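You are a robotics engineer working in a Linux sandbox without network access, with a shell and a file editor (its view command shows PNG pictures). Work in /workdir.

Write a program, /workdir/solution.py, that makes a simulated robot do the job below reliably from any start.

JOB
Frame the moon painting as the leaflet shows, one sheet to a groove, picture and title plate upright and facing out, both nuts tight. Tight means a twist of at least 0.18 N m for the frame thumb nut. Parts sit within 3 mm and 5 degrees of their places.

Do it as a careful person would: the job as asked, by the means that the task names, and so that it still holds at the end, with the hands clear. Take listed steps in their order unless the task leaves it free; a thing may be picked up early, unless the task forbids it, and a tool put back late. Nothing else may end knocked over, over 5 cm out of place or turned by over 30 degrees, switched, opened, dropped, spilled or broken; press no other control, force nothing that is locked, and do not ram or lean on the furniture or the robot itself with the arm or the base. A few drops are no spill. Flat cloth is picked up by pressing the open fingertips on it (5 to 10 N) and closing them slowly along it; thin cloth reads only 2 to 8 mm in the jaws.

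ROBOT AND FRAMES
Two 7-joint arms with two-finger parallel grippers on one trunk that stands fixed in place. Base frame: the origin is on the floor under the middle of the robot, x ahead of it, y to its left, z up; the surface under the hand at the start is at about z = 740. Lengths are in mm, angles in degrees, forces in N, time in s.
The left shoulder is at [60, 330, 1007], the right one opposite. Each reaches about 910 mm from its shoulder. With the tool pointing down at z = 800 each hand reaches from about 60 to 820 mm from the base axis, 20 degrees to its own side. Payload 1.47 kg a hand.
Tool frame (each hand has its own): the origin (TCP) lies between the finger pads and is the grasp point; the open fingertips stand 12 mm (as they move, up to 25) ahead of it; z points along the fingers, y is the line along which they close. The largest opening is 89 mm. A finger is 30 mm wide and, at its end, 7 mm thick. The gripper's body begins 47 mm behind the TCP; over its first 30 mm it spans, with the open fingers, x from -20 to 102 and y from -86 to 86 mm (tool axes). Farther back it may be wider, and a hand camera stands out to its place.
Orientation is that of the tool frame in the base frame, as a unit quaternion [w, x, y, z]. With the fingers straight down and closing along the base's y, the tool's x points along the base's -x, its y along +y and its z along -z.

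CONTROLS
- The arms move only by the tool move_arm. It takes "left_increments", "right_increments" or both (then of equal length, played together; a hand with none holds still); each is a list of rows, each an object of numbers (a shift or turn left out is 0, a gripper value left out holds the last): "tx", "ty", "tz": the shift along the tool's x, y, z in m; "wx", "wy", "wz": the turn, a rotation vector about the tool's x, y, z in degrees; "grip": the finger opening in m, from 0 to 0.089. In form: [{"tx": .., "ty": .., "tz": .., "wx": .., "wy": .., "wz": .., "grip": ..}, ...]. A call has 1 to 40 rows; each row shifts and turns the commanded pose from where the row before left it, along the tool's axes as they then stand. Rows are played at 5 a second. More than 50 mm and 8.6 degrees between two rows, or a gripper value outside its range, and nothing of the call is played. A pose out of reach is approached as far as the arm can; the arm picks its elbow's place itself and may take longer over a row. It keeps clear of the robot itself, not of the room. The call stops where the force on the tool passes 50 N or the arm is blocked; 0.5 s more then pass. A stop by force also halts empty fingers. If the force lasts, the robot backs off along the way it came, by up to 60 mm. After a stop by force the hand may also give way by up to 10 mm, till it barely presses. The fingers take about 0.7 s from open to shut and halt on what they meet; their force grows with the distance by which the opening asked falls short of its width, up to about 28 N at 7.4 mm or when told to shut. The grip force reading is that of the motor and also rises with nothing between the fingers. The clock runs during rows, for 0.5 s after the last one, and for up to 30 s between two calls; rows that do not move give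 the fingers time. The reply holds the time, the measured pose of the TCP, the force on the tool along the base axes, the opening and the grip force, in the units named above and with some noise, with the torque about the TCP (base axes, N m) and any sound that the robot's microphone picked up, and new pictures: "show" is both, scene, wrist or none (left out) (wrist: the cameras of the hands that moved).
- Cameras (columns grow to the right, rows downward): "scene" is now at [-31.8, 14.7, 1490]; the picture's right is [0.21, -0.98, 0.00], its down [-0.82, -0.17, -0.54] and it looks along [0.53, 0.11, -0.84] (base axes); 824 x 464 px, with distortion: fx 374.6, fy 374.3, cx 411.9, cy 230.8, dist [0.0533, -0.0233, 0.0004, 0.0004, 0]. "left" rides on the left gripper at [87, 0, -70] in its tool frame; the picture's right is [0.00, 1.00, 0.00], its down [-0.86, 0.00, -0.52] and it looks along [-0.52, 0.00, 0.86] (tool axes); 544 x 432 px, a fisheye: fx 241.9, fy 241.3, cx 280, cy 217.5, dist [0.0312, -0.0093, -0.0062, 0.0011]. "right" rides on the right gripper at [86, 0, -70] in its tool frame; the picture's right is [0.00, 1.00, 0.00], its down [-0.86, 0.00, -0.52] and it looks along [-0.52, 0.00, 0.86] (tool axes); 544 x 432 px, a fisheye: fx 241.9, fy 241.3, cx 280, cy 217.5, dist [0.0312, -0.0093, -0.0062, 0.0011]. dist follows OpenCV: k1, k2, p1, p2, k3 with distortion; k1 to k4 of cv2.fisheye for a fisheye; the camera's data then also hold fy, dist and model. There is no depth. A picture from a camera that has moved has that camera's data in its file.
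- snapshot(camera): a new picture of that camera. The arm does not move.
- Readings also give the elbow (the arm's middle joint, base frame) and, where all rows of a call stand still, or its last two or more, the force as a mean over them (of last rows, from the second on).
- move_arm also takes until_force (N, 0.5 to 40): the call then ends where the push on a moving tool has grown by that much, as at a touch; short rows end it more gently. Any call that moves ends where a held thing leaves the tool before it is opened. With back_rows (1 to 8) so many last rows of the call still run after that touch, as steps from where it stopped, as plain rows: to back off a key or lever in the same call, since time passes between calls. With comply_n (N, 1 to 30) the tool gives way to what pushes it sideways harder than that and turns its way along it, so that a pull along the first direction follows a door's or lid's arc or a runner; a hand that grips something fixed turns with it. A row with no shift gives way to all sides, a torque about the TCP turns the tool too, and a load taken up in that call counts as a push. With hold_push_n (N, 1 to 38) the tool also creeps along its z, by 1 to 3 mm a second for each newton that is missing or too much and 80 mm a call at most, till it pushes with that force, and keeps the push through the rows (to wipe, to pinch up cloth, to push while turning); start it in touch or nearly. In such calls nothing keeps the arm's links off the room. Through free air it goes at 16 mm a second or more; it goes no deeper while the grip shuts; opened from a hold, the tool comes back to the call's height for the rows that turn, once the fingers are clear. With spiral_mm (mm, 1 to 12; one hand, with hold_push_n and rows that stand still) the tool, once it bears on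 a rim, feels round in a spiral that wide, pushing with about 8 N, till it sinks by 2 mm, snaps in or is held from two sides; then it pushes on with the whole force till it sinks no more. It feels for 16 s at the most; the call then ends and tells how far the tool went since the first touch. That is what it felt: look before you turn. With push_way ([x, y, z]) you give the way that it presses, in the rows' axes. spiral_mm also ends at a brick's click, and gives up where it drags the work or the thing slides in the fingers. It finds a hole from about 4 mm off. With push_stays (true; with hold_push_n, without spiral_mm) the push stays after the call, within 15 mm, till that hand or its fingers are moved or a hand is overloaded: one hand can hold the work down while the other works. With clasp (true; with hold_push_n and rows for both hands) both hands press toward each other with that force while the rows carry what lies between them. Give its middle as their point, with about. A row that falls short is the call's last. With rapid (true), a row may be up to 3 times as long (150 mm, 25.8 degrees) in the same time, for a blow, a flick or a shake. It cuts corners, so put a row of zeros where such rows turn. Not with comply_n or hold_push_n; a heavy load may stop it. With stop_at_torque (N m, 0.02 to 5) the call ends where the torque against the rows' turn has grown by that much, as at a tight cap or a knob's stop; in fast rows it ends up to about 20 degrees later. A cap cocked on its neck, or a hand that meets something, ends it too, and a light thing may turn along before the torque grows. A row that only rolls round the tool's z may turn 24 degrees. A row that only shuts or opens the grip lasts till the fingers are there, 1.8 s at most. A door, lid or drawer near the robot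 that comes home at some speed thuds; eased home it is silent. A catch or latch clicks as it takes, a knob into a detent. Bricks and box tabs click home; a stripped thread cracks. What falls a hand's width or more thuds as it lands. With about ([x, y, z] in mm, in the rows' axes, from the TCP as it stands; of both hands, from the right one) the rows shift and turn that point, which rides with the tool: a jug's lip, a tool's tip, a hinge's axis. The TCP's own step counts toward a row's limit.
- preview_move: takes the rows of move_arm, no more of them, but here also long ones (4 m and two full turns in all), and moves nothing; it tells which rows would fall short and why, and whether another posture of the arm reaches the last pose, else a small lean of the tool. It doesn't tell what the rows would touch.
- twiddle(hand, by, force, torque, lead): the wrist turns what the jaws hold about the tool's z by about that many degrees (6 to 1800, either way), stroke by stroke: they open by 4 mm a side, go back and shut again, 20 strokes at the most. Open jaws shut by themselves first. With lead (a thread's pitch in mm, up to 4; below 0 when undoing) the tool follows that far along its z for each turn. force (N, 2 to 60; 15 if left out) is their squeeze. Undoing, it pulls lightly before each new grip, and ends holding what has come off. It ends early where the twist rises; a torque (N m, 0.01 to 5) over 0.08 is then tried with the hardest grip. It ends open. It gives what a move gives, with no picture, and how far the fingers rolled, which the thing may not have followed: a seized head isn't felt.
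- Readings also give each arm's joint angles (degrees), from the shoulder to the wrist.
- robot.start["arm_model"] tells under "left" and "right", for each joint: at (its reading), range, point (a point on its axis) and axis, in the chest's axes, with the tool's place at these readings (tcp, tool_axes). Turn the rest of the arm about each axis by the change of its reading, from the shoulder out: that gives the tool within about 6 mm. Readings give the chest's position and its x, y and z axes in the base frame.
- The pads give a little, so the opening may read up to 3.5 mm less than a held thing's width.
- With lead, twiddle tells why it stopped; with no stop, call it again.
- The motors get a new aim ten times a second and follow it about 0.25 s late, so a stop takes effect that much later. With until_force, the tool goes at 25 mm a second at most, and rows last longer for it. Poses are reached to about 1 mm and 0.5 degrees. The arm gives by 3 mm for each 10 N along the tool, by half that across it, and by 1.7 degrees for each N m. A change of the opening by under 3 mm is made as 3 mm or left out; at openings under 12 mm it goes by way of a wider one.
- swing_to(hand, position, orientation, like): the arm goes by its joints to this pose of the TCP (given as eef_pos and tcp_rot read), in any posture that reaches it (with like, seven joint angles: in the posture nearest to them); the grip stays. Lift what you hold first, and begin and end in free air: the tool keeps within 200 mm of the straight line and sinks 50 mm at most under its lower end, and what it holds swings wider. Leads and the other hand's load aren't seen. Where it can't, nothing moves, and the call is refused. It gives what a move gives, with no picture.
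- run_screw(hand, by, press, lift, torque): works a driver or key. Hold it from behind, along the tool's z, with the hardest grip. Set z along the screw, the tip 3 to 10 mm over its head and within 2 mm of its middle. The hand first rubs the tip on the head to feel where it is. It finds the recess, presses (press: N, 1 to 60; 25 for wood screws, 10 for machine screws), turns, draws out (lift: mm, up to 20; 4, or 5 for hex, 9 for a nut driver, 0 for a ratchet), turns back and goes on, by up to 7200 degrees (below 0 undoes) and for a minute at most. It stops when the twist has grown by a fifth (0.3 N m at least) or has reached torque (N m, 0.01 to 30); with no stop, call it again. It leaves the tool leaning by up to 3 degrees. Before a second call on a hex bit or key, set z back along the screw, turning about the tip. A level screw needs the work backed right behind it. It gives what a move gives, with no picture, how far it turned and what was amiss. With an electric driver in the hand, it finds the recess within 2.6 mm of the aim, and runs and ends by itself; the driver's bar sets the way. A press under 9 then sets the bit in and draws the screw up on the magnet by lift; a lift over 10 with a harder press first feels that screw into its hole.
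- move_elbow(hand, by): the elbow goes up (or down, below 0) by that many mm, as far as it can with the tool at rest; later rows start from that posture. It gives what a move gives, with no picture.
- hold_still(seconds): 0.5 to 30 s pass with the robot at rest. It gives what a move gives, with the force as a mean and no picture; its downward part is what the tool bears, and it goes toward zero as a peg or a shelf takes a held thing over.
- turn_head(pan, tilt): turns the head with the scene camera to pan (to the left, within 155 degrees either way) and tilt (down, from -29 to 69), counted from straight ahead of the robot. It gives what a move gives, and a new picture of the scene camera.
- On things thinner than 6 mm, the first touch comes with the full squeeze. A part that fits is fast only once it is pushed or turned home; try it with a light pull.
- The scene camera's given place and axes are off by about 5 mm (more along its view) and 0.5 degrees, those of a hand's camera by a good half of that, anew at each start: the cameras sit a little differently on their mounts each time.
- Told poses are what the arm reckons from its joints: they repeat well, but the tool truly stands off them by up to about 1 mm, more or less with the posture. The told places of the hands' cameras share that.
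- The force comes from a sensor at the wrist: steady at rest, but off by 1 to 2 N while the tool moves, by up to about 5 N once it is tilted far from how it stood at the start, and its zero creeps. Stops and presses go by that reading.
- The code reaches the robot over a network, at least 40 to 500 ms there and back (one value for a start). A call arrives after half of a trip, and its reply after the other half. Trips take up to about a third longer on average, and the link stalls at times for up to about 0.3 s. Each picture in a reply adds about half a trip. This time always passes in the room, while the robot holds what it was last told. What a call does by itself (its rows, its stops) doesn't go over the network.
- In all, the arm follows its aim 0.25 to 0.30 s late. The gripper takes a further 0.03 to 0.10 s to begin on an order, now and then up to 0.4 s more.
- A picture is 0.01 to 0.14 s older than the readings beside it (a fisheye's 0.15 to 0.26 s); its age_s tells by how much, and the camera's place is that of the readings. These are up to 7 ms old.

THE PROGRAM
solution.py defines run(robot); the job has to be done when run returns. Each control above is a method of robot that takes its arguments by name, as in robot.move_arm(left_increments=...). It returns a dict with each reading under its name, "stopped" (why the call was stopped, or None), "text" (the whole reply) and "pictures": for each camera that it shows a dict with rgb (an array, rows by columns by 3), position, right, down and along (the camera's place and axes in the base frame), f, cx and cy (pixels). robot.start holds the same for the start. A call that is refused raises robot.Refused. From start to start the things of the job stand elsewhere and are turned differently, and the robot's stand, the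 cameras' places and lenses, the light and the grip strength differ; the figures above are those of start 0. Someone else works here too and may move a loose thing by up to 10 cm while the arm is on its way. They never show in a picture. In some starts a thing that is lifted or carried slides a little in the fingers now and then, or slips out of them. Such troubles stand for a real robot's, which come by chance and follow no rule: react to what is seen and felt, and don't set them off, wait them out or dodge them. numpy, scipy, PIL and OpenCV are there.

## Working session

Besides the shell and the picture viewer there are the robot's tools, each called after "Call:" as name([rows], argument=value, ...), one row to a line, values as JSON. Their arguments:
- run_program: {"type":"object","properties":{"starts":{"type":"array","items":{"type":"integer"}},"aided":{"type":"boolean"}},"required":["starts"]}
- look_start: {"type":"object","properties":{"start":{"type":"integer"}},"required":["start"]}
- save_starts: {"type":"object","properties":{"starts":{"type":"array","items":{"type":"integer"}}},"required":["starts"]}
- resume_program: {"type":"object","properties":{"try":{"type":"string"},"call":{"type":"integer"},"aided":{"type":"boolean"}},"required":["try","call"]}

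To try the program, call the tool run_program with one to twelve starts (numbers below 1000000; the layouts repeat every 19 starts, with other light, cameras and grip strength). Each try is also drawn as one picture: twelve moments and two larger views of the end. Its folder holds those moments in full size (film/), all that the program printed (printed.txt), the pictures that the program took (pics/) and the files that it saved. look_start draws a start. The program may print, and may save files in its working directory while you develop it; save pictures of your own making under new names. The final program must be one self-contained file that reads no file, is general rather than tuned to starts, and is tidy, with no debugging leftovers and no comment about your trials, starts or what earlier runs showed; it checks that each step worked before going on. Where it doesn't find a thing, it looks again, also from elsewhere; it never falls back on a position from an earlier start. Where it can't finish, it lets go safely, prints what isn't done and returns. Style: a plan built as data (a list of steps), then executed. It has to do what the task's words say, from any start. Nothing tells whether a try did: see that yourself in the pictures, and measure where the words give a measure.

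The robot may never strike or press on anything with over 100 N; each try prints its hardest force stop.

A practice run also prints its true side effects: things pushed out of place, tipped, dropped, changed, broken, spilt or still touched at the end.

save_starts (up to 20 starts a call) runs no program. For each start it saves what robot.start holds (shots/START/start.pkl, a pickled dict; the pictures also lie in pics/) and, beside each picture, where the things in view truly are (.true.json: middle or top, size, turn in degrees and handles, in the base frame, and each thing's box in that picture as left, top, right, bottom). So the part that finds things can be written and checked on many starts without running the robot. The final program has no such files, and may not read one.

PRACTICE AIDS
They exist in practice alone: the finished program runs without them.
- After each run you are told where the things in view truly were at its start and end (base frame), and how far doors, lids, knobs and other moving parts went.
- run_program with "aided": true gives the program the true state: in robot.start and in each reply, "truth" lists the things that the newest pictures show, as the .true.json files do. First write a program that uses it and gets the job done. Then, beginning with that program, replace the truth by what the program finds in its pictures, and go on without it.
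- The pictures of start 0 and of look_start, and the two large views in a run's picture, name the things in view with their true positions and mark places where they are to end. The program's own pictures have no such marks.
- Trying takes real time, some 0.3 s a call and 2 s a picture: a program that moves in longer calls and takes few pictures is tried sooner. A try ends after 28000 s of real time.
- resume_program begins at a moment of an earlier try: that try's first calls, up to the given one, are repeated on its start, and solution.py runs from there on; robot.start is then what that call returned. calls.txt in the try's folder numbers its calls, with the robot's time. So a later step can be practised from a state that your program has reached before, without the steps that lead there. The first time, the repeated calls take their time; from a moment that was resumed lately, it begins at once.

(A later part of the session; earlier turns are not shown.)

```bash
cd /workdir && cat src/60_scene* src/70_job*
```

```text
# ---------------------------------------------------------------- what is where

class Missed(Trouble):
    """A part is not where it was thought to be."""


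class Part:
    def __init__(self, name, shape, T):
        self.name, self.shape, self.pose = name, shape, T
        self.seat = None            # its pose on the foot, once it is fitted
        self.sure = True            # whether it has been seen well enough to be taken
        self.tight = False

    @property
    def box(self):
        return self.shape.at(self.pose)


LOOSE = (('rail', RAIL, walnut, 1, Box((-200, -440, 0), (200, 440, 20))),
         ('side', SIDE, walnut, 2, Box((-200, -440, 0), (300, 440, 62))),
         ('nut', NUT, brass, 2, Box((-200, -440, -8), (200, 440, 16))))


class Scene:
    """The poses of the board, the leaflet, the foot and the parts."""

    def __init__(self, board):
        self.board, self.foot, self.leaflet, self.parts = board, board @ FOOT_ON_BOARD, None, []

    def free(self, name):
        return [part for part in self.parts if part.name == name and part.seat is None]

    def fitted(self, seat):
        """The part that sits on this seat, or None."""
        return next((part for part in self.parts if part.seat is not None and offset(part.seat, seat) < 2
                     and abs((part.seat - seat)[2, 3]) < 7), None)

    def move_foot(self, T):
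        self.foot = T
        for part in self.parts:
            if part.seat is not None:
                part.pose = T @ part.seat

    def grounds(self):
        return [BOARD.at(self.board), Box((-600, -1000, -200), (600, 1000, BOARD.low[2]), self.board)]

    def behind_leaflet(self):
        return [] if self.leaflet is None else [Box(LEAFLET.low, LEAFLET.high + 60 * X, self.leaflet @ LEAFLET.T)]

    def things(self, but=None):
        """Boxes round all that stands on the board."""
        return ([box.at(self.board) for box in FIXTURES] + [box.at(self.foot) for box in (FOOT, *RODS)]
                + [part.box for part in self.parts if part is not but])

    def blockers(self, but=None):
        """Boxes round what may hide a part."""
        return [BOARD.at(self.board)] + self.things(but)

    def obstacles(self, but=None):
        standing = [part.box.grown(4) for part in self.parts if part is not but and part.shape is SHEET and part.seat is None]
        return self.things(but) + standing + self.behind_leaflet()

    def airspace(self):
        """The room over the board in which a loose part may turn up."""
        return [Box(BOARD.low, BOARD.high + 108 * Z, self.board)]

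    # Finding the parts

    def find_standing(self, views):
        """Enter the sheets and the plate, which wait in their stands."""
        for name, stand in zip(('backing board', 'painting', 'mount', 'pane'), SHEET_STANDS):
            self.parts.append(Part(name, SHEET, self.board @ shift(*stand, STAND_FLOOR + SHEET.high[2])))
        self.parts.append(Part('plate', PLATE, self.board @ shift(*PLATE_STAND, STAND_FLOOR + PLATE.high[2])))
        for part in self.parts:
            part.pose, support = self.in_stand(part, nearest_views(views, part.pose, 8))

    def in_stand(self, part, views):
        """The pose of a sheet or the plate that leans in its stand, and the support."""
        base = levelled(part.pose @ shift(z=part.shape.low[2]))
        fits = [locate(part.shape.edges, base @ turn(Y, leaning) @ shift(z=part.shape.high[2]), views, self.blockers(part),
                       (0.8, 2, 0.7, 0.1, 3, 0.5), pivot=base) for leaning in (-4.5, 0, 4.5)]
        T, fit = max(fits, key=lambda entry: entry[1].support)
        return T, fit.support

    def find_loose(self, views):
        """Enter the rail, the sides and the nuts that are not yet fitted. Gives the names of those not found."""
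        missing = []
        self.parts = [part for part in self.parts if part.seat is not None or part.shape in (SHEET, PLATE)]
        for name, shape, colour, count, region in LOOSE:
            count -= sum(part.name == name for part in self.parts)
            if count > 0:
                found = self.candidates(shape, colour, views, region.at(self.board), count)
                self.parts += [Part(name, shape, T) for T in found]
                missing += [name] * (count - len(found))
        for part in self.parts:
            if part.seat is None and part.shape in (SIDE, RAIL, NUT):
                self.orient(part, views)
                part.sure &= tilt(part.pose) < 3 and BOARD.at(self.board).gap(part.pose[:3, 3] - part.shape.high[2] * Z - 5 * Z) < -2
        return missing

    def candidates(self, shape, colour, views, region, count):
        """The poses of up to count things of a shape in the region."""
        search = Search(views, colour, self.board, [box.grown(2) for box in self.things()], self.behind_leaflet())
        tried, rated = [], []
        for contrast, rough in search.best_poses(shape, region, count + 4):
            if contrast > 0.2 and all(shape.at(T).gap(rough[:3, 3]) > 6 for T in tried) and sum(merit > 1.3 for merit, _ in rated) < count:
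                T, support = pin_down(shape, rough, nearest_views(views, rough, 6), self.blockers(), self.board)
                tried.append(T)
                rated.append((support + search.contrast(shape.outline, T[None], 2.5)[0], T))
        return [T for merit, T in sorted(rated, key=lambda entry: -entry[0])[:count] if merit > 0.9]

    def orient(self, part, views, keep_ends=False):
        """Turn a part's frame so that its z is its top, and a side's x points out of the grooved face."""
        top, outward = part.pose[:3, 2], part.pose[:3, 3] - self.board[:3, 3]
        if not keep_ends and (top[2] if abs(top[2]) > 0.2 else top @ outward) < 0:
            part.pose = part.pose @ turn(X, 180)
        if part.shape is SIDE:
            ahead, behind = (ribbing(views, part.pose, face, self.blockers(part)) for face in (1, -1))
            part.sure = ahead is not None or behind is not None
            if (0.04 if ahead is None else ahead) < (0.04 if behind is None else behind):
                part.pose = part.pose @ turn(Z, 180)

    def foot_in(self, views, hiding):
        """The pose in which the views show the foot. hiding are boxes round what a hand puts in the way."""
        fitted = [part for part in self.parts if part.seat is not None]
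        edges = sum((RAIL.edges.at(part.seat) for part in fitted if part.shape is RAIL), FRAME_EDGES)
        T = levelled(self.foot, self.board[2, 3])
        for searched in (False, True):
            if searched:
                places = grid(np.arange(-100, 101, 10), np.arange(-100, 101, 10), [0], np.arange(-30, 31, 10))
                poses = levelled(self.foot, self.board[2, 3]) @ [level(*where) for where in places.reshape(-1, 4)]
                T = Search(views, walnut, self.board, hiding).climb(FOOT, poses, vec(5, 5, 0, 0, 0, 3), 8)[1]
            for reaches in ((12, 8, 5, 3), (5, 3, 2, 2))[not searched:]:
                blockers = [part.shape.at(raised(T @ part.seat, -1.5)) for part in fitted] + hiding
                T, fit = locate(edges, T, views, blockers, (3, 3, 0.5, 0.1, 0.1, 2), reaches)
            if fit.support > 0.6 and fit.count > 30:
                return T
        raise Missed('the foot is not where it was')


# ---------------------------------------------------------------- the worker

# Poses over the board from which the left hand looks at it: x, y, z, yaw, pitch. The right hand's are mirrored.
SURVEY = ((-30, 270, 270, 70, 0), (110, 240, 280, 165, 0), (10, 120, 240, 265, 0), (-70, 60, 250, 180, -20),
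          (-70, -10, 260, 95, 20), (110, -10, 280, 30, 0))
# How a part may have slid in the fingers: along the tool's x and z, and about its y.
SLIDES = ((0, 0, 0), (0, 5, 0), (0, 0, 6), (0, 0, -6), (5, 0, 0), (-5, 0, 0), (0, 6, 12), (0, 6, -12))


class Worker:
    """Finds the parts, takes them and puts them down."""

    def __init__(self, robot):
        self.robot, self.hands = robot, [Hand(robot, 'left'), Hand(robot, 'right')]
        self.scene, self.views = None, []
        self.move, self.held = None, None       # the move in hand, and its part's pose in the tool's frame
        self.origin = None                      # where that part was taken

    # Getting about

    def load(self, hand):
        return [self.move.part.shape.at(self.held)] if self.held is not None and self.move.hand is hand else []

    def other(self, hand):
        return self.hands[hand is self.hands[0]]

    def bulk(self, hand):
        """Boxes round a hand and what it holds."""
        return [box.at(hand.pose) for box in gripper_boxes(hand.opening) + self.load(hand)]

    def travel(self, hand, goal):
        """Bring a hand to a pose, the other one out of its way. False if there is no way."""
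        self.park(self.other(hand))
        return self.go(hand, goal)

    def go(self, hand, goal):
        if self.scene is None:
            return hand.travel(goal, [Box((-2000, -2000, 0), (2000, 2000, TABLE_HEIGHT + 180))])
        obstacles = self.scene.obstacles(None if self.held is None else self.move.part) + self.scene.grounds()
        return hand.travel(goal, obstacles + self.bulk(self.other(hand)), self.scene.airspace(), self.load(hand))

    def park(self, hand):
        if distance(hand.pose, hand.rest) > 30 and not self.go(hand, hand.rest):
            hand.move(hand.within_reach(shift(z=max(hand.rest[2, 3] - hand.pose[2, 3], 0)) @ hand.pose))
            hand.call('swing_to', hand=hand.name, position=list(hand.rest[:3, 3]), orientation=quaternion(hand.rest))

    # Looking

    def look_round(self, board, offset=0.0):
        """Views of the board from both hands' cameras."""
        views = []
        for hand in self.hands:
            for x, y, z, yaw, pitch in SURVEY:
                goal = board @ pointing_down(x - offset, y * hand.sign, z + offset, (yaw + offset) * hand.sign, pitch)
                if self.travel(hand, hand.within_reach(goal)):
                    if hand.opening < 80:
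                        hand.grip(89)
                    views.append(hand.look())
        return views

    def survey(self):
        """Find the board and all that is on it."""
        for hand in self.hands:
            self.park(hand)
        for pan, tilt_down in ((12, 54), (-15, 54), (40, 54), (12, 40)):
            overview = View(self.robot.turn_head(pan=pan, tilt=tilt_down)['pictures']['scene'])
            board = find_board([overview])
            if board is not None:
                self.views = self.look_round(board)
                board, foot, support = calibrate(self.views, find_board([overview, *self.views]))
                if support > 0.65:
                    break
        else:
            raise Trouble('the board with the foot is not to be seen')
        self.scene = Scene(board)
        self.scene.move_foot(foot)
        self.scene.leaflet = find_leaflet([overview, *self.views], board)
        self.scene.find_standing(self.views)
        self.find_loose()

    def find_loose(self):
        for offset in (25, 50, None):
            missing = self.scene.find_loose(self.views)
            if not missing:
                return
            if offset:
                self.views += self.look_round(self.scene.board, offset)
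        raise Trouble(f'not found: {", ".join(missing)}')

    def look_again(self):
        self.views = self.look_round(self.scene.board)
        self.scene.move_foot(self.scene.foot_in(self.views, []))
        self.find_loose()

    def inspect(self, part):
        """Look at a part from close by and from several sides, for its exact pose."""
        scene, views = self.scene, []
        x, y, top = *part.pose[:2, 3], highest(part.shape, part.pose)
        for yaw in heading(part.pose[:3, int(abs(part.pose[2, 0]) > 0.7)]) + vec(0, 180, 90, 270):
            poses = np.array([pointing_down(x, y, top + height, yaw, pitch) @ shift(x=back)
                              for height in (60, 100, 140) for pitch in (0, 20, -20) for back in (0, -60)])
            extra = np.array([distance(T, part.pose) / 40 for T in poses])
            extra[clearance(poses, gripper_boxes(89), scene.obstacles()) < 20] = np.inf
            options = sorted(((cost, n, hand) for hand in self.hands for n, cost in enumerate(hand.effort(poses) + extra) if cost < np.inf),
                             key=lambda option: option[0])
            for _, n, hand in options[:4]:
                if self.travel(hand, poses[n]):
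                    hand.grip(89)
                    views.append(hand.look())
                    break
        colour = next(colour for name, _, colour, _, _ in LOOSE if name == part.name)
        scene.parts.remove(part)
        found = scene.candidates(part.shape, colour, views, centred(70, 70, 40).at(pose(None, part.pose[:3, 3])), 1)
        scene.parts.append(part)
        if not found:
            raise Missed(f'the {part.name} is not where it was')
        part.pose = found[0] @ turn(X, 180 * (found[0][:3, 2] @ part.pose[:3, 2] < 0))
        scene.orient(part, views, keep_ends=part.shape is SIDE)
        part.sure = True

    def sight(self, part, views):
        """Correct the pose of a part that is about to be taken."""
        scene = self.scene
        if part.shape in (SHEET, PLATE):
            T, support = scene.in_stand(part, views)
        else:
            spread = (3, 3, 0.7, 0.1, 0.1, 4) if tilt(part.pose) < 3 else (1.5, 1.5, 1.5, 2, 2, 2)
            T, fit = locate(part.shape.edges, part.pose, views[-1:], scene.blockers(part), spread, (10, 7, 4, 3, 2, 2))
            support = fit.support * (fit.count >= 15)
            if part.shape is NUT:
                T = at_height(T, part.pose[2, 3], views[-1].eye)
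        if support < (0.3 if part.shape in (SHEET, PLATE) else 0.5):
            raise Missed(f'the {part.name} is not where it was')
        part.pose = T

    def sight_held(self, view):
        """Correct the held part's pose in the fingers."""
        tool, shape = view.tool, self.move.part.shape
        pivot, hiding = tool @ shift(z=15), self.scene.blockers(self.move.part)
        spread = (0.01, 1.5, 0.01, 0.4, 0.01, 0.4) if shape is SHEET else (2, 1, 1.5, 0.2, 1.5, 0.2)
        best = (0.0, None)
        for x, z, by in SLIDES[:1] if shape in (SHEET, NUT) else SLIDES:
            start = pivot @ nudge((x, 0, z, 0, by, 0)) @ inverse(pivot) @ tool @ self.held
            T, fit = locate(shape.edges, start, [view], hiding, spread, (10, 7, 4, 3, 2, 2), pivot)
            if fit.support > best[0] + 0.15:
                best = (fit.support, T)
            if best[0] > 0.65:
                break
        support, T = best
        if support > 0.4:
            self.held = inverse(tool) @ (at_height(T, (tool @ self.held)[2, 3], view.eye) if shape is NUT else T)

    # Choosing how to take a part

    def room(self, tools, part, opening, heights):
        """For each pose, the gripper's least gap to other things up to a height over it; none if it meets the ground."""
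        boxes, obstacles = gripper_boxes(opening), self.scene.obstacles(part)
        room = 30.0 * (clearance(tools, boxes, self.scene.grounds(), 2.0) > 1.2)
        for share in np.linspace(0, 1, 6):
            if (still := room > 0).any():
                room[still] = np.minimum(room[still], clearance(backed_off(tools, share * heights)[still], boxes, obstacles, 15.0))
        return room

    def pick_costs(self, part, poses, grasp):
        """For each hand, what it costs to grip the part so at each of these poses; infinite where it cannot."""
        tools = poses @ grasp.T
        standoffs = highest(part.shape, poses) + STANDOFF - tools[:, 2, 3]
        costs = np.array([np.maximum(hand.effort(tools), hand.effort(backed_off(tools, standoffs))) for hand in self.hands])
        if (within := costs.min(0) < np.inf).any():
            room = self.room(tools[within], part, grasp.opening, standoffs[within])
            costs[:, within] += np.where(room > 3, 4 * ramp(room, 12, 3), np.inf)
        return costs + grasp.cost + 3 * np.abs(tools[:, 2, 1])

    def choose(self, parts, goals, hover, release=0.0, steepest=180, goal_costs=0.0):
        """The easiest move of one of the parts to one of the goals. None if there is none."""
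        options = []
        for part, grasp in ((part, grasp) for part in parts for grasp in GRASPS[part.shape] if abs(grasp.pitch) <= steepest):
            for hand, cost in zip(self.hands, self.pick_costs(part, part.pose[None], grasp)[:, 0]):
                if cost < np.inf:
                    ends = goals @ grasp.T
                    costs = cost + goal_costs + np.maximum(hand.effort(ends), hand.effort(raised(ends, hover)))
                    options += [(costs[n], Move(part, hand, grasp, goals[n], hover)) for n in np.argsort(costs)[:12] if costs[n] < np.inf]
        options.sort(key=lambda option: option[0])
        clear = (move for _, move in options
                 if self.room(raised(move.goal @ move.grasp.T, release)[None], move.part, move.grasp.width + 14, 60) > 4)
        return next((move for move in itertools.islice(clear, 40) if move.hand.can_visit(move.stops)), None)

    # Taking and letting go

    def take(self, move):
        """Grip the part and lift it."""
        part, hand, grasp = move.part, move.hand, move.grasp
        self.move, views = move, []
        if abs(hand.opening - grasp.opening) > 3 and hand.pose[2, 3] > self.scene.board[2, 3] + 200:
            hand.grip(grasp.opening)
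        for aside in (-60, 0) if part.shape is SHEET else (0,):
            over = shift(*aside * self.scene.board[:3, 0]) @ backed_off(move.pick, move.standoff)
            if not self.travel(hand, hand.within_reach(over, 5)):
                raise Trouble(f'there is no way to the {part.name}')
            if abs(hand.opening - grasp.opening) > 3:
                hand.grip(grasp.opening)
            views.append(hand.look())
        self.sight(part, views)
        hand.settle(backed_off(self.upright(move), move.standoff - 25))
        if hand.touch(self.upright(move), 5, 4) and distance(hand.pose, self.upright(move)) > 3:
            raise Missed(f'the fingers met something on their way to the {part.name}')
        if part.shape is not SHEET:
            self.sight(part, [hand.look()])
        if distance(hand.pose, self.upright(move)) > 5:
            raise Missed(f'the {part.name} has moved')
        if distance(hand.pose, self.upright(move)) > 1.5:
            hand.touch(self.upright(move), 5)
        off = step_of(inverse(hand.pose) @ self.upright(move))
        hand.grip(0)
        if not grasp.width - min(3.5, grasp.width / 2) < hand.opening < grasp.width + 2.5:
            raise Missed(f'the fingers did not close on the {part.name}')
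        self.held = nudge(off * (1, 0, 1, 0, 1, 0)) @ inverse(grasp.T)
        self.origin = hand.pose @ self.held
        hand.move(raised(hand.aim, 30), 8)

    def upright(self, move):
        """Where the tool is to grip. A sheet or the plate is taken as if it stood straight in its stand."""
        part = move.part
        if part.shape in (SHEET, PLATE):
            base = part.pose @ shift(z=part.shape.low[2])
            return levelled(base) @ shift(z=part.shape.high[2]) @ move.grasp.T
        return move.pick

    def let_go(self, gap=7.0):
        """Open the fingers and draw them up, clear of the part."""
        hand, part = self.move.hand, self.move.part
        part.pose, self.held = hand.pose @ self.held, None
        hand.grip(min(self.move.grasp.width + 2 * gap, 89))
        hand.move(hand.within_reach(backed_off(hand.aim, highest(part.shape, part.pose) - hand.pose[2, 3] + 60), 3), 12)

    def withdraw(self, hand):
        """Take an empty hand up and out of whatever it has been at."""
        rise = self.scene.board[2, 3] + 230 - hand.pose[2, 3]
        if rise > 0:
            if hand.reading('grip_force') > 5:
                hand.grip(min(hand.opening + 14, 89))
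            hand.move(hand.within_reach(backed_off(hand.aim, rise), 3), 15)

    def recover(self):
        """After a mishap: put back what is still held, get the hands out and look for everything anew."""
        if self.held is not None:
            self.put_down(self.origin)
        for hand in self.hands:
            self.withdraw(hand)
        self.look_again()

    # Setting right a part that cannot be fitted as it lies

    def resting_goals(self, part, postures):
        """Goals on free spots of the board in each of the postures and any yaw, and their costs."""
        scene, goals, rooms = self.scene, [], []
        spots = place(scene.board, grid(np.arange(-130, 131, 20), np.arange(-370, 371, 20), [0]).reshape(-1, 3))
        for posture, yaw in itertools.product(postures, range(0, 360, 30)):
            poses = np.tile(level(0, 0, -lowest(part.shape, posture), yaw) @ posture, (len(spots), 1, 1))
            corners = place(poses[0], part.shape.outline.points) + spots[:, None]
            poses[:, :3, 3] += spots
            room = clearance(poses, [part.shape], scene.obstacles(part), 70.0)
            room *= (np.abs(BOARD.at(scene.board).local(corners))[..., :2] < BOARD.high[:2] - 8).all((1, 2))
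            for _ in range(6):
                if room.max() > 15:
                    goals.append(poses[room.argmax()])
                    rooms.append(room.max())
                    room[np.linalg.norm(spots - spots[room.argmax()], axis=1) < 70] = 0
        goals = np.reshape(goals, (-1, 4, 4))
        rested = np.array([laid_flat(part.shape, T, scene.board) for T in goals]).reshape(-1, 4, 4)
        onward = [self.pick_costs(part, rested, grasp).min(0) for grasp in GRASPS[part.shape] if abs(grasp.pitch) <= 45 and grasp.cost < 2.3]
        return goals, 2 * ramp(np.array(rooms), 70, 15) + np.min(onward, axis=0)

    def set_right(self, part):
        """Put the part on a free spot: upright if that can be done, else in a way that is better to get at."""
        goals, costs = self.resting_goals(part, [np.eye(4)])
        move = self.choose([part], goals, 30, steepest=50, goal_costs=costs)
        if move is None and part.shape is NUT:
            goals, costs = self.resting_goals(part, [turn(Y, 30) @ turn(Z, yaw) for yaw in range(0, 360, 45)])
            move = self.choose([part], goals, 30, goal_costs=costs)
        if move is None and part.shape is SIDE:
            goals, costs = self.resting_goals(part, [turn(Y, 90) @ turn(Z, yaw) for yaw in range(0, 360, 90)])
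            move = self.choose([part], goals, 30, goal_costs=costs)
        if move is None:
            raise Trouble(f'the {part.name} cannot be taken where it lies')
        self.take(move)
        self.put_down(move.goal)
        part.sure = False

    def put_down(self, goal):
        hand = self.move.hand
        self.carry(raised(goal, 30))
        self.sight_held(hand.look())
        hand.settle(raised(goal, 12) @ inverse(self.held))
        hand.touch(raised(hand.aim, -18), 3, 2)
        self.let_go()

    def finish(self):
        """Put back what is still held, and take the hands away."""
        try:
            if self.held is not None:
                self.put_down(self.origin)
            for hand in self.hands:
                self.park(hand)
        except Trouble as trouble:
            print(f'The hands could not be cleared: {trouble}.')

    def carry(self, goal):
        if not self.travel(self.move.hand, goal @ inverse(self.held)):
            raise Trouble(f'there is no way to carry the {self.move.part.name}')
```

```bash
cd /workdir && cat src/80_steps* src/90_plan* dev/x_log.py dev/dv.py dev/lg.sh dev/build.sh dev/drift.py
```

```text
# ---------------------------------------------------------------- the steps

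# Shifts of the aim from one try to the next, across the frame and along it.
RETRIES = ((0, 0), (0, 0), (0.9, 0), (-0.9, 0), (0, 1.2), (0, -1.2), (1.5, 0), (-1.5, 0))
THREAD = 6.0                        # how far a nut has to be screwed down


class Insert:
    """A step: lower a part onto its seat on the foot.

    hover is the height over the seat at which it is lined up. aside is how far behind that the hand has to be
    for its camera to see the frame past the part.
    """

    def __init__(self, title, name, seat, hover, turns=(0,), aside=0.0):
        self.title, self.name, self.seat = title, name, seat
        self.hover, self.turns, self.aside = hover, turns, aside

    def is_done(self, scene):
        return scene.fitted(self.seat) is not None

    def attempt(self, worker):
        scene = worker.scene
        parts = scene.free(self.name)
        for part in parts:
            if not part.sure:
                worker.inspect(part)
        shape, goals = parts[0].shape, np.array([scene.foot @ self.seat @ turn(Z, yaw) for yaw in self.turns])
        move = worker.choose(parts, goals, self.hover, 24 * (shape is SHEET), {NUT: 30, SIDE: 45}.get(shape, 90))
        if move is None:
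            if shape in (SHEET, PLATE):
                raise Trouble(f'the {self.name} is out of reach')
            worker.set_right(parts[0])
            return
        seat = inverse(scene.foot) @ move.goal
        worker.take(move)
        worker.carry(raised(scene.foot @ shift(self.aside) @ seat, self.hover))
        felt = 0.0
        for x, y in RETRIES:
            self.line_up(worker, seat)
            free = move.hand.wrench
            if self.lower(worker, shift(x, y * (felt == 0) + felt) @ seat):
                break
            if shape is SHEET:
                felt -= np.clip(self.bearing_point(worker, free) / 50, -1.4, 1.4)
        else:
            raise Trouble(f'the {self.name} does not go in')
        worker.let_go(6 if shape is SHEET else 7)
        move.part.seat = seat
        scene.move_foot(scene.foot)
        self.check(worker)

    def check(self, worker):
        scene, hand, part = worker.scene, worker.move.hand, worker.move.part
        view = hand.look()
        scene.move_foot(scene.foot_in([view], []))
        locate(part.shape.edges, part.pose, [view], scene.blockers(part), (2, 2, 2, 1, 1, 1))

    def line_up(self, worker, seat):
        """Bring the held part over its seat, by pictures that show both."""
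        scene, hand = worker.scene, worker.move.hand
        if self.height(worker, seat) < self.hover - 3:
            hand.move(raised(hand.aim, self.hover - self.height(worker, seat)), 8)
        for tried in range(4):
            wanted = raised(scene.foot @ shift(self.aside) @ seat, self.hover) @ inverse(worker.held)
            if tried and distance(hand.aim, wanted) < 2.5 and angle(hand.aim, wanted) < 1:
                break
            hand.settle(wanted)
            view = hand.look()
            scene.move_foot(scene.foot_in([view], [box.at(hand.pose) for box in worker.load(hand)]))
            worker.sight_held(view)
        if self.aside:
            hand.settle(raised(scene.foot @ seat, self.hover) @ inverse(worker.held))

    def height(self, worker, seat):
        """How far the held part is above its seat."""
        return (worker.move.hand.pose @ worker.held - worker.scene.foot @ seat)[2, 3]

    def lower(self, worker, seat):
        """Lower the held part to where it can be let go. False if it is stopped before that."""
        hand, shape = worker.move.hand, worker.move.part.shape
        goal, force = worker.scene.foot @ seat @ inverse(worker.held), 3.5
        release, slack = 0.0, 4.0 if shape is RAIL else 2.5
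        if shape is SHEET:
            tips = min(box.at(inverse(worker.held)).skin(50)[:, 2].min() for box in finger_boxes(14))
            release = SHEET.high[2] - tips + 2
        for _ in range(4):
            heights = np.arange(release - 2.5 * (shape is not SHEET), self.height(worker, seat), 3)[::-1]
            hand.follow([raised(goal, height) for height in heights], until_force=force)
            height = self.height(worker, seat)
            if height - release < slack:
                return True
            bottom = seat[2, 3] + height + shape.low[2]
            if shape is PLATE or shape is SHEET and bottom > SIDE_TOP - 8:
                break
            if bottom > ROD_TOP - 14:
                hand.press(8)
                if self.height(worker, seat) > height - 1.5:
                    hand.press(6, spiral_mm=2.5)
                if self.height(worker, seat) < slack:
                    return True
                goal = shift(*0.6 * (hand.pose @ worker.held - goal @ worker.held)[:2, 3]) @ goal
            elif force == 10:
                break
            force = 10
        return False

    def bearing_point(self, worker, free):
        """Where along the frame the held part bears on it. free is the wrench without any touch."""
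        hand = worker.move.hand
        for _ in range(5):
            hand.follow([raised(hand.aim, -0.7)] * 2)
            if (push := hand.wrench - free)[2] > 1.6:
                return 1000 * push[3:] @ worker.scene.foot[:3, 0] / push[2] + \
                    (inverse(worker.scene.foot) @ hand.pose)[1, 3]
        return 0.0


class Tighten:
    """A step: screw down the nut that sits on a rod."""

    def __init__(self, title, seat):
        self.title, self.seat = title, seat

    def is_done(self, scene):
        return scene.fitted(self.seat).tight

    def attempt(self, worker):
        scene, nut = worker.scene, worker.scene.fitted(self.seat)
        poses = np.array([levelled(nut.pose) @ pointing_down(0, 0, 20.5, yaw) for yaw in range(0, 360, 15)])
        costs = np.array([hand.effort(raised(poses, 35)) + np.abs(hand.roll(poses)) / 90 for hand in worker.hands])
        number, yaw = np.unravel_index(costs.argmin(), costs.shape)
        hand, goal = worker.hands[number], poses[yaw]
        if not worker.travel(hand, raised(goal, 35)):
            raise Trouble('the nut is out of reach')
        hand.grip(44)
        hand.settle(raised(goal, 20))
        view = hand.look()
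        scene.move_foot(scene.foot_in([view], []))
        T, fit = locate(NUT.edges, nut.pose, [view], [], (2, 2, 2, 0.1, 0.1, 1))
        if fit.support < 0.5:
            nut.seat = None
            raise Missed('the nut is not on its rod')
        goal[:2, 3] = at_height(T, nut.pose[2, 3], view.eye)[:2, 3]
        hand.follow([raised(goal, height) for height in range(18, -1, -3)], until_force=5)
        for _ in range(5):
            stopped = hand.call('twiddle', hand=hand.name, by=1300, force=15, torque=0.25, lead=1.0)
            log('twiddle', hand.reply['text'].replace('\n', ' | ')[-330:])
            if stopped:
                break
        nut.seat = raised(nut.seat, self.seat[2, 3] - nut.seat[2, 3])
        hand.grip(44)
        hand.move(raised(hand.aim, 35))
        view = hand.look()
        scene.move_foot(scene.foot_in([view], []))
        locate(NUT.edges, nut.pose, [view], [], (0.1, 0.1, 3, 0.1, 0.1, 1))
        nut.tight = 'rose to the torque' in stopped


# ---------------------------------------------------------------- the plan

NUT_SEATS = [shift(FRAME_X, y, SIDE_TOP + 14 + 7) for y in (ROD_Y, -ROD_Y)]

PLAN = [
    Insert('left side', 'side', level(FRAME_X, POCKET_Y, FLOOR + 56, -90), hover=145),
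    Insert('right side', 'side', level(FRAME_X, -POCKET_Y, FLOOR + 56, 90), hover=145),
    *[Insert(name, name, shift(FRAME_X + x, 0, FOOT_TOP + 52.5), hover=115)
      for name, x in zip(('backing board', 'painting', 'mount', 'pane'), GROOVES)],
    Insert('top rail', 'rail', shift(FRAME_X, 0, SIDE_TOP + 7), hover=35, turns=(0, 180), aside=55),
    Insert('left nut', 'nut', raised(NUT_SEATS[0], THREAD), hover=16, turns=range(0, 360, 15)),
    Tighten('left nut tight', NUT_SEATS[0]),
    Insert('right nut', 'nut', raised(NUT_SEATS[1], THREAD), hover=16, turns=range(0, 360, 15)),
    Tighten('right nut tight', NUT_SEATS[1]),
    Insert('title plate', 'plate', shift(SLOT_X, 0, FLOOR + 11), hover=16),
]


def execute(plan, worker):
    """Work at the first step that is not done, until none is left."""
    attempts = dict.fromkeys(plan, 0)
    while step := next((step for step in plan if not step.is_done(worker.scene)), None):
        attempts[step] += 1
        if attempts[step] > 6:
            raise Trouble(f'the step "{step.title}" keeps failing')
        try:
            step.attempt(worker)
        except Trouble as trouble:
            print(f'{step.title}: {trouble}; looking again.')
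            if isinstance(trouble, Slipped):
                worker.held = None
            worker.recover()


def run(robot):
    worker = Worker(robot)
    try:
        worker.survey()
        execute(PLAN, worker)
    except Trouble as trouble:
        left = itertools.dropwhile(lambda step: worker.scene and step.is_done(worker.scene), PLAN)
        print(f'Stopped: {trouble}. Not done: {", ".join(step.title for step in left)}.')
    worker.finish()


import pickle, sys, time, traceback
np.set_printoptions(precision=1,suppress=True,linewidth=200)
LOG=open('log.txt','w');ALL=open('all.txt','w');PICS=[];REC=[];CALLS=[0];W=[];T0=time.time()
def log(*a): print('[%d]'%CALLS[0],*a,file=LOG,flush=True)
_print=print
def say(*a): _print(*a); _print('[%d] SAY'%CALLS[0],*a,file=LOG,flush=True)
def print(*a,**k):
    if k: _print(*a,**k)
    else: say(*a)
_call=Hand.call
def call(self,control,**k):
    try: return _call(self,control,**k)
    finally:
        CALLS[0]+=1;r=self.reply;rows=k.get(self.name+'_increments',[])
        _print(CALLS[0],self.name[0],sys._getframe(2).f_code.co_name,sys._getframe(3).f_code.co_name,len(rows),np.round(self.pose[:3,3],1).tolist(),np.round(turn_vector(self.pose@DOWN),2).tolist(),self.reading('joint angles').round().tolist(),file=ALL,flush=True)
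        if r.get('stopped') or r.get('sound') or control!='move_arm' or 'until_force' in k or 'hold_push_n' in k or 'stop_at_torque' in k or np.linalg.norm(self.reading('contact_force'))>5 or self.reading('elbow')[2]<1000 or any('grip' in q for q in rows):
            log('  t%.0f'%r['t'],self.name[0],control[:4],len(rows),' '.join('%s=%s'%(q[:6],k[q]) for q in k if 'increments' not in q and q not in('hand','push_way','position','orientation')),'p',self.pose[:3,3],'F',self.reading('contact_force'),'T',self.reading('wrist_torque').round(2).tolist(),'op',self.opening,'elb %.0f'%self.reading('elbow')[2],(r.get('stopped') or '').replace('the force on the tool changed by as much as was asked','TOUCH').replace(' (left hand)','').replace(' (right hand)','').split('; the commanded')[0][:150],r.get('sound') or '')
Hand.call=call
_look=Hand.look
def look(self):
    v=_look(self);v.n=len(PICS);v.truth=self.reply.get('truth') or [];v.hand=self.name
    PICS.append(dict(hand=self.name,picture=v.picture,opening=v.opening,truth=v.truth,told=self.mount.told,error=self.mount.error.copy(),why=sys._getframe(1).f_code.co_name,t=self.reply['t']));return v
Hand.look=look
SHAPES={'SIDE':SIDE,'RAIL':RAIL,'NUT':NUT,'SHEET':SHEET,'PLATE':PLATE,'FOOT':FOOT}
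_locate=locate
def locate(edges,T,views,blockers,spread,reaches=(8,5,3,2,2),pivot=None):
    R,fit=_locate(edges,T,views,blockers,spread,reaches,pivot);who=sys._getframe(1).f_code.co_name
    if who=='foot_in': who='foot/'+sys._getframe(2).f_code.co_name
    if who!='pin_down' and views:
        name=next((n for n,s in SHAPES.items() if s.edges is edges),'FOOT' if who.startswith('foot') else 'other');d=inverse(T)@R;e=''
        C=R@shift(z=77) if name=='FOOT' else R
        ts=[t for t in getattr(views[-1],'truth',[]) if np.linalg.norm(C[:3,3]-t['centre'])<25 and 'board' not in t['name'][8:] or t['name']=='backing board' and np.linalg.norm(C[:3,3]-t['centre'])<25]
        if ts:
            t=min(ts,key=lambda t:np.linalg.norm(C[:3,3]-t['centre']));e='err %s tilt %.1f/%d'%(C[:3,3]-t['centre'],min(tilt(R),180-tilt(R)),t['tilt'])
        if who=='in_stand' or sys._getframe(2).f_code.co_name=='in_stand': STAND.append((R,fit.support,fit.count,e))
        elif who=='sight_held': HELD.append((R,fit.support,fit.count,e))
        else: log(who,name,'v',[v.n for v in views if hasattr(v,'n')][:3],'sup %.2f n %d'%(fit.support,fit.count),'d',(R-T)[:3,3],'%.1f'%angle(R,T),e)
        REC.append(dict(who=who,name=name,rows=edges.rows if name in('other','FOOT') and edges is not FRAME_EDGES else None,T=T,R=R,views=[getattr(v,'n',-1) for v in views],blockers=[(b.low,b.high,b.T) for b in blockers],spread=spread,reaches=reaches,pivot=pivot,support=fit.support))
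    return R,fit
HELD=[]
_sh=Worker.sight_held
def sight_held(self,view,*a):
    HELD.clear();old=self.held
    try: return _sh(self,view,*a)
    finally:
        R=view.tool@self.held;h=min(HELD,key=lambda h:distance(h[0],R)+angle(h[0],R));d=self.held@inverse(old)
        log('held v',view.n,'sup %.2f n %d x%d'%(h[1],h[2],len(HELD)),'d',(self.held-old)[:3,3],turn_vector(d),h[3])
Worker.sight_held=sight_held
STAND=[]
_is=Scene.in_stand
def in_stand(self,part,views):
    STAND.clear();T,s=_is(self,part,views);h=max(STAND,key=lambda h:h[1])
    log('stand',part.name,[v.n for v in views][:3],'sup',[round(h[1],2) for h in STAND],'d',(T-part.pose)[:3,3],h[3]);return T,s
Scene.in_stand=in_stand
_bp=Insert.bearing_point
def bearing_point(self,w,free):
    r=_bp(self,w,free);log('BEARS %.0f'%r,(w.move.hand.wrench-free).round(2).tolist());return r
Insert.bearing_point=bearing_point
_lo=Insert.lower
def lower(self,w,seat):
    r=_lo(self,w,seat);h=w.move.hand;log('LOWER',self.name,r,'aim',(seat-self.seat)[:2,3],'at',(inverse(w.scene.foot)@h.pose@w.held-self.seat)[:3,3],'turn',turn_vector(h.pose@w.held@inverse(w.scene.foot@seat)));return r
Insert.lower=lower
_take=Worker.take
def take(self,m):
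    log('TAKE',m.part.name,m.hand.name,'pitch',m.grasp.pitch,'w',m.grasp.width,'cost %.1f'%m.grasp.cost,'at',(inverse(self.scene.board)@m.part.pose)[:3,3],'tilt %.0f'%tilt(m.part.pose),'to',(inverse(self.scene.board)@m.goal)[:3,3],'cpu %.0f'%time.process_time());return _take(self,m)
Worker.take=take
_fl=Scene.find_loose
def find_loose(self,views):
    r=_fl(self,views);log('FOUND',[(p.name,(inverse(self.board)@p.pose)[:3,3].round().tolist(),round(float(tilt(p.pose))),bool(p.sure)) for p in self.parts if p.seat is None and p.shape not in(SHEET,PLATE)],'missing',r);return r
Scene.find_loose=find_loose
_init=Worker.__init__
def init(self,robot): _init(self,robot);W.append(self)
Worker.__init__=init
_run=run
def run(robot):
    try: _run(robot)
    except Exception: _print(traceback.format_exc()[-700:]);log(traceback.format_exc())
    sc=W[0].scene
    for p in PICS:
        p['picture']=dict(p['picture']);p['picture']['rgb']=cv2.imencode('.png',np.ascontiguousarray(p['picture']['rgb']))[1]
    pickle.dump(dict(pics=PICS,rec=REC,errors={h.name:h.mount.error for h in W[0].hands},board=sc and sc.board,foot=sc and sc.foot,leaflet=sc and sc.leaflet),open('rec.pkl','wb'))
    log('END real %.0f cpu %.0f pics %d'%(time.time()-T0,time.process_time(),len(PICS)))
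import sys,glob,json,pickle,os
src=''.join(open(f).read() for f in sorted(glob.glob('/workdir/src/*.py')))
exec(compile(src,'src','exec'))
np.set_printoptions(precision=2,suppress=True,linewidth=170)
def loadpic(png):
    d=json.load(open(png.replace('.png','.json')));d['rgb']=cv2.imread(png)[:,:,::-1].copy();return d
def qpose(r,h):
    q=r[h+'_tcp_rot'];return pose(Rotation.from_quat([q[1],q[2],q[3],q[0]]).as_matrix(),r[h+'_eef_pos'])
def tile(ims,cols):
    H=max(i.shape[0] for i in ims);W=max(i.shape[1] for i in ims)
    rows=(len(ims)+cols-1)//cols
    M=np.zeros((rows*H,cols*W,3),np.uint8)
    for k,i in enumerate(ims):
        if i.ndim==2: i=np.dstack([i]*3)
        M[k//cols*H:k//cols*H+i.shape[0],k%cols*W:k%cols*W+i.shape[1]]=i
    return M
def draw(view,terms=(),x=None,sc=2,crop=None,pts=None):
    im=cv2.resize(view.rgb[:,:,::-1],None,fx=sc,fy=sc,interpolation=cv2.INTER_CUBIC)
    for t in terms:
        if t.view is not view: continue
        px=view.pixels(place(t.where(x),t.points));m=t.misses(x)
        for p,mm,s in zip(px,m,t.strength):
            c=(0,255,0) if abs(mm)<0.9 and s>0.3 else (0,0,255)
            cv2.circle(im,tuple(int(round(a)) for a in (p+0.5)*sc-0.5),1 if sc>1.5 else 0,c,-1)
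    if pts is not None:
        for p in view.project(pts): cv2.circle(im,tuple(int(round(a)) for a in (p+0.5)*sc-0.5),1 if sc>1.5 else 0,(255,0,255),-1)
    if crop: im=im[int(crop[1]*sc):int(crop[3]*sc),int(crop[0]*sc):int(crop[2]*sc)]
    return im
def ortho(view,T,ur,vr,sc=10,gr=5,gamma=0.7):
    U,V=np.meshgrid(np.arange(ur[0],ur[1],1/sc),np.arange(vr[0],vr[1],1/sc))
    m=view.project(place(T,np.stack([U,V,0*U],-1))).astype(np.float32)
    im=cv2.remap(view.rgb,m[...,0],m[...,1],cv2.INTER_CUBIC)[:,:,::-1].copy()
    im=(255*(im/255.)**gamma).astype(np.uint8)
    if gr:
        for a in np.arange(np.ceil(ur[0]/gr)*gr,ur[1],gr):
            for b in np.arange(np.ceil(vr[0]/gr)*gr,vr[1],gr):
                cv2.circle(im,(int(round((a-ur[0])*sc)),int(round((b-vr[0])*sc))),1,(0,255,0),-1)
            cv2.putText(im,'%d'%a,(int((a-ur[0])*sc)-6,10),0,0.35,(0,255,255),1)
        for b in np.arange(np.ceil(vr[0]/gr)*gr,vr[1],gr): cv2.putText(im,'%d'%b,(0,int((b-vr[0])*sc)+4),0,0.35,(0,255,255),1)
    return im
def load_survey(d):
    S=pickle.load(open(d+'/survey.pkl','rb'))
    Ms={}
    for h,T in S['mounts'].items():
        m=Mount.__new__(Mount);m.told=T;m.error=np.eye(4);Ms[h]=m
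    V=[View(p,Ms.get(h),o) for h,p,o in S['views']]
    return V,Ms,S['truth']
def tpose(t,dy=90): return level(*t['centre'],t['yaw']+dy)
def named(tr,n): return [t for t in tr if t['name']==n]
def P4(a): return level(a[0],a[1],a[2],a[3])
def edge_offsets(terms,x,minn=20,tol=1.8):
    import collections
    acc=collections.defaultdict(list)
    for t in terms:
        m=t.misses(x);T=t.where(x);base=t.view.pixels(place(T,t.points))
        D=np.stack([((t.view.pixels(place(T,t.points+0.1*e))-base)*t.normals).sum(1)/0.1 for e in np.eye(3)],1)
        for p,mm,dd,s in zip(t.points,m,D,t.strength):
            ax=np.abs(dd).argmin() if np.abs(dd).min()<0.02 else None
            i=np.abs(t.edges.rows[:,:3]-p).sum(1).argmin(); ax=np.abs(t.edges.rows[i,3:6]).argmax()
            if s>.5 and abs(mm)<tol: acc[(getattr(t,'tag',''),'xyz'[ax],tuple(float(round(v,2)) for v in np.delete(p,ax)))].append(np.r_[np.delete(dd,ax),-mm])
    for k in sorted(acc):
        a=np.array(acc[k])
        if len(a)<minn: continue
        w=np.ones(len(a))
        for it in range(5):
            N=a[:,:2].T@(a[:,:2]*w[:,None])+0.3*np.eye(2);s=np.linalg.solve(N,a[:,:2].T@(w*a[:,2]));r=a[:,:2]@s-a[:,2];w=1/(1+(r/0.5)**2)
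        print(k,len(a),'->',np.array(k[2])+s,'+-',0.4*np.sqrt(np.diag(np.linalg.inv(N))),'rms %.2f'%np.median(np.abs(r)))
def layout(s):
    th={}
    for c in ['scene','left','right']:
        for t in json.load(open(f'/workdir/shots/{s%19}/pics/000_{c}.true.json'))['things']: th[(t['name'],tuple(t['centre']))]=t
    return list(th.values())
_ls=load_survey
def load_survey(d):
    V,Ms,_=_ls(d);return V,Ms,layout(int(d.split('start')[1]))
SURVEYS={int(d.split('start')[1]):d for d in sorted(glob.glob('/workdir/runs/02[12]_start*'))}
def calibrated(s,redo=False):
    d=SURVEYS[s];V,Ms,tr=load_survey(d);W=[v for v in V if v.mount]
    if redo or not os.path.exists(d+'/cal.pkl'):
        B0=find_board(W);B,F,sup=calibrate(W,B0)
        pickle.dump((B,F,sup,{k:m.error for k,m in Ms.items()},B0),open(d+'/cal.pkl','wb'))
    B,F,sup,E,B0=pickle.load(open(d+'/cal.pkl','rb'))
    for k in E: Ms[k].error=E[k]
    return dict(V=W,Ms=Ms,tr=tr,B=B,F=F,sup=sup,B0=B0,scene=V[0])
def xyz(T): return np.r_[T[:3,3],heading(T[:3,0])]
def why(w,part,T,opening,heights):
    poses=[backed_off(T,h) for h in heights];boxes=gripper_boxes(opening);obs=w.scene.obstacles(part)+w.scene.grounds()
    g=np.array([[clearance(poses,[b],[o]).min() for o in obs] for b in boxes]);i,j=np.unravel_index(g.argmin(),g.shape)
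    return 'gap %.1f box %d vs %s at %s'%(g.min(),i,(2*obs[j].half).round(),(inverse(w.scene.board)@obs[j].middle)[:3,3].round())
def load_rec(d):
    d=glob.glob('/workdir/runs/'+d+'*')[0] if not os.path.isdir(d) else d
    R=pickle.load(open(d+'/rec.pkl','rb'));Ms={};V=[]
    for n,p in enumerate(R['pics']):
        if p['hand'] not in Ms:
            m=Mount.__new__(Mount);m.told=p['told'];m.error=R['errors'][p['hand']];Ms[p['hand']]=m
        pic=dict(p['picture']);pic['rgb']=cv2.imdecode(pic['rgb'],1)
        v=View(pic,Ms[p['hand']],p['opening']);v.n=n;v.truth=p['truth'];v.why=p['why'];v.t=p['t'];v.hand=p['hand'];V.append(v)
    R['V']=V;return R
#!/bin/bash
# lg.sh run [from [to]]: short log
awk -v a=${2:-28} -v b=${3:-9999} '{n=substr($1,2)+0; if(n>=a&&n<=b||$1!~/^\[/)print}' /workdir/runs/$1/log.txt | grep -v "move 2  p" | sed -E 's/ +/ /g; s/\[ /[/g; s/ \]/]/g; s/-0\.([] ])/0\1/g; s/ elb [0-9]+//; s/stopped in row/row/' | cut -c1-${W:-150}
#!/bin/bash
# build.sh [extra files]: concatenate the sources into solution.py
cd /workdir; cat src/*.py "$@" > solution.py; python3 -m py_compile solution.py && wc -l solution.py
import sys,pickle,glob,numpy as np
for d in sorted(glob.glob('/workdir/runs/'+sys.argv[1]+'*')):
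    R=pickle.load(open(d+'/rec.pkl','rb'));last=None;out=[]
    for n,p in enumerate(R['pics']):
        for t in p['truth']:
            if t['name']=='frame foot':
                c=np.r_[t['centre'][:2],t['yaw']]
                if last is None: last=c
                if np.abs(c-last).max()>1.5: out.append('v%d t%.0f %s %s'%(n,p['t'],p['why'],(c-last).astype(int).tolist()));last=c
    print(d.split('/')[-1],'; '.join(out))
```

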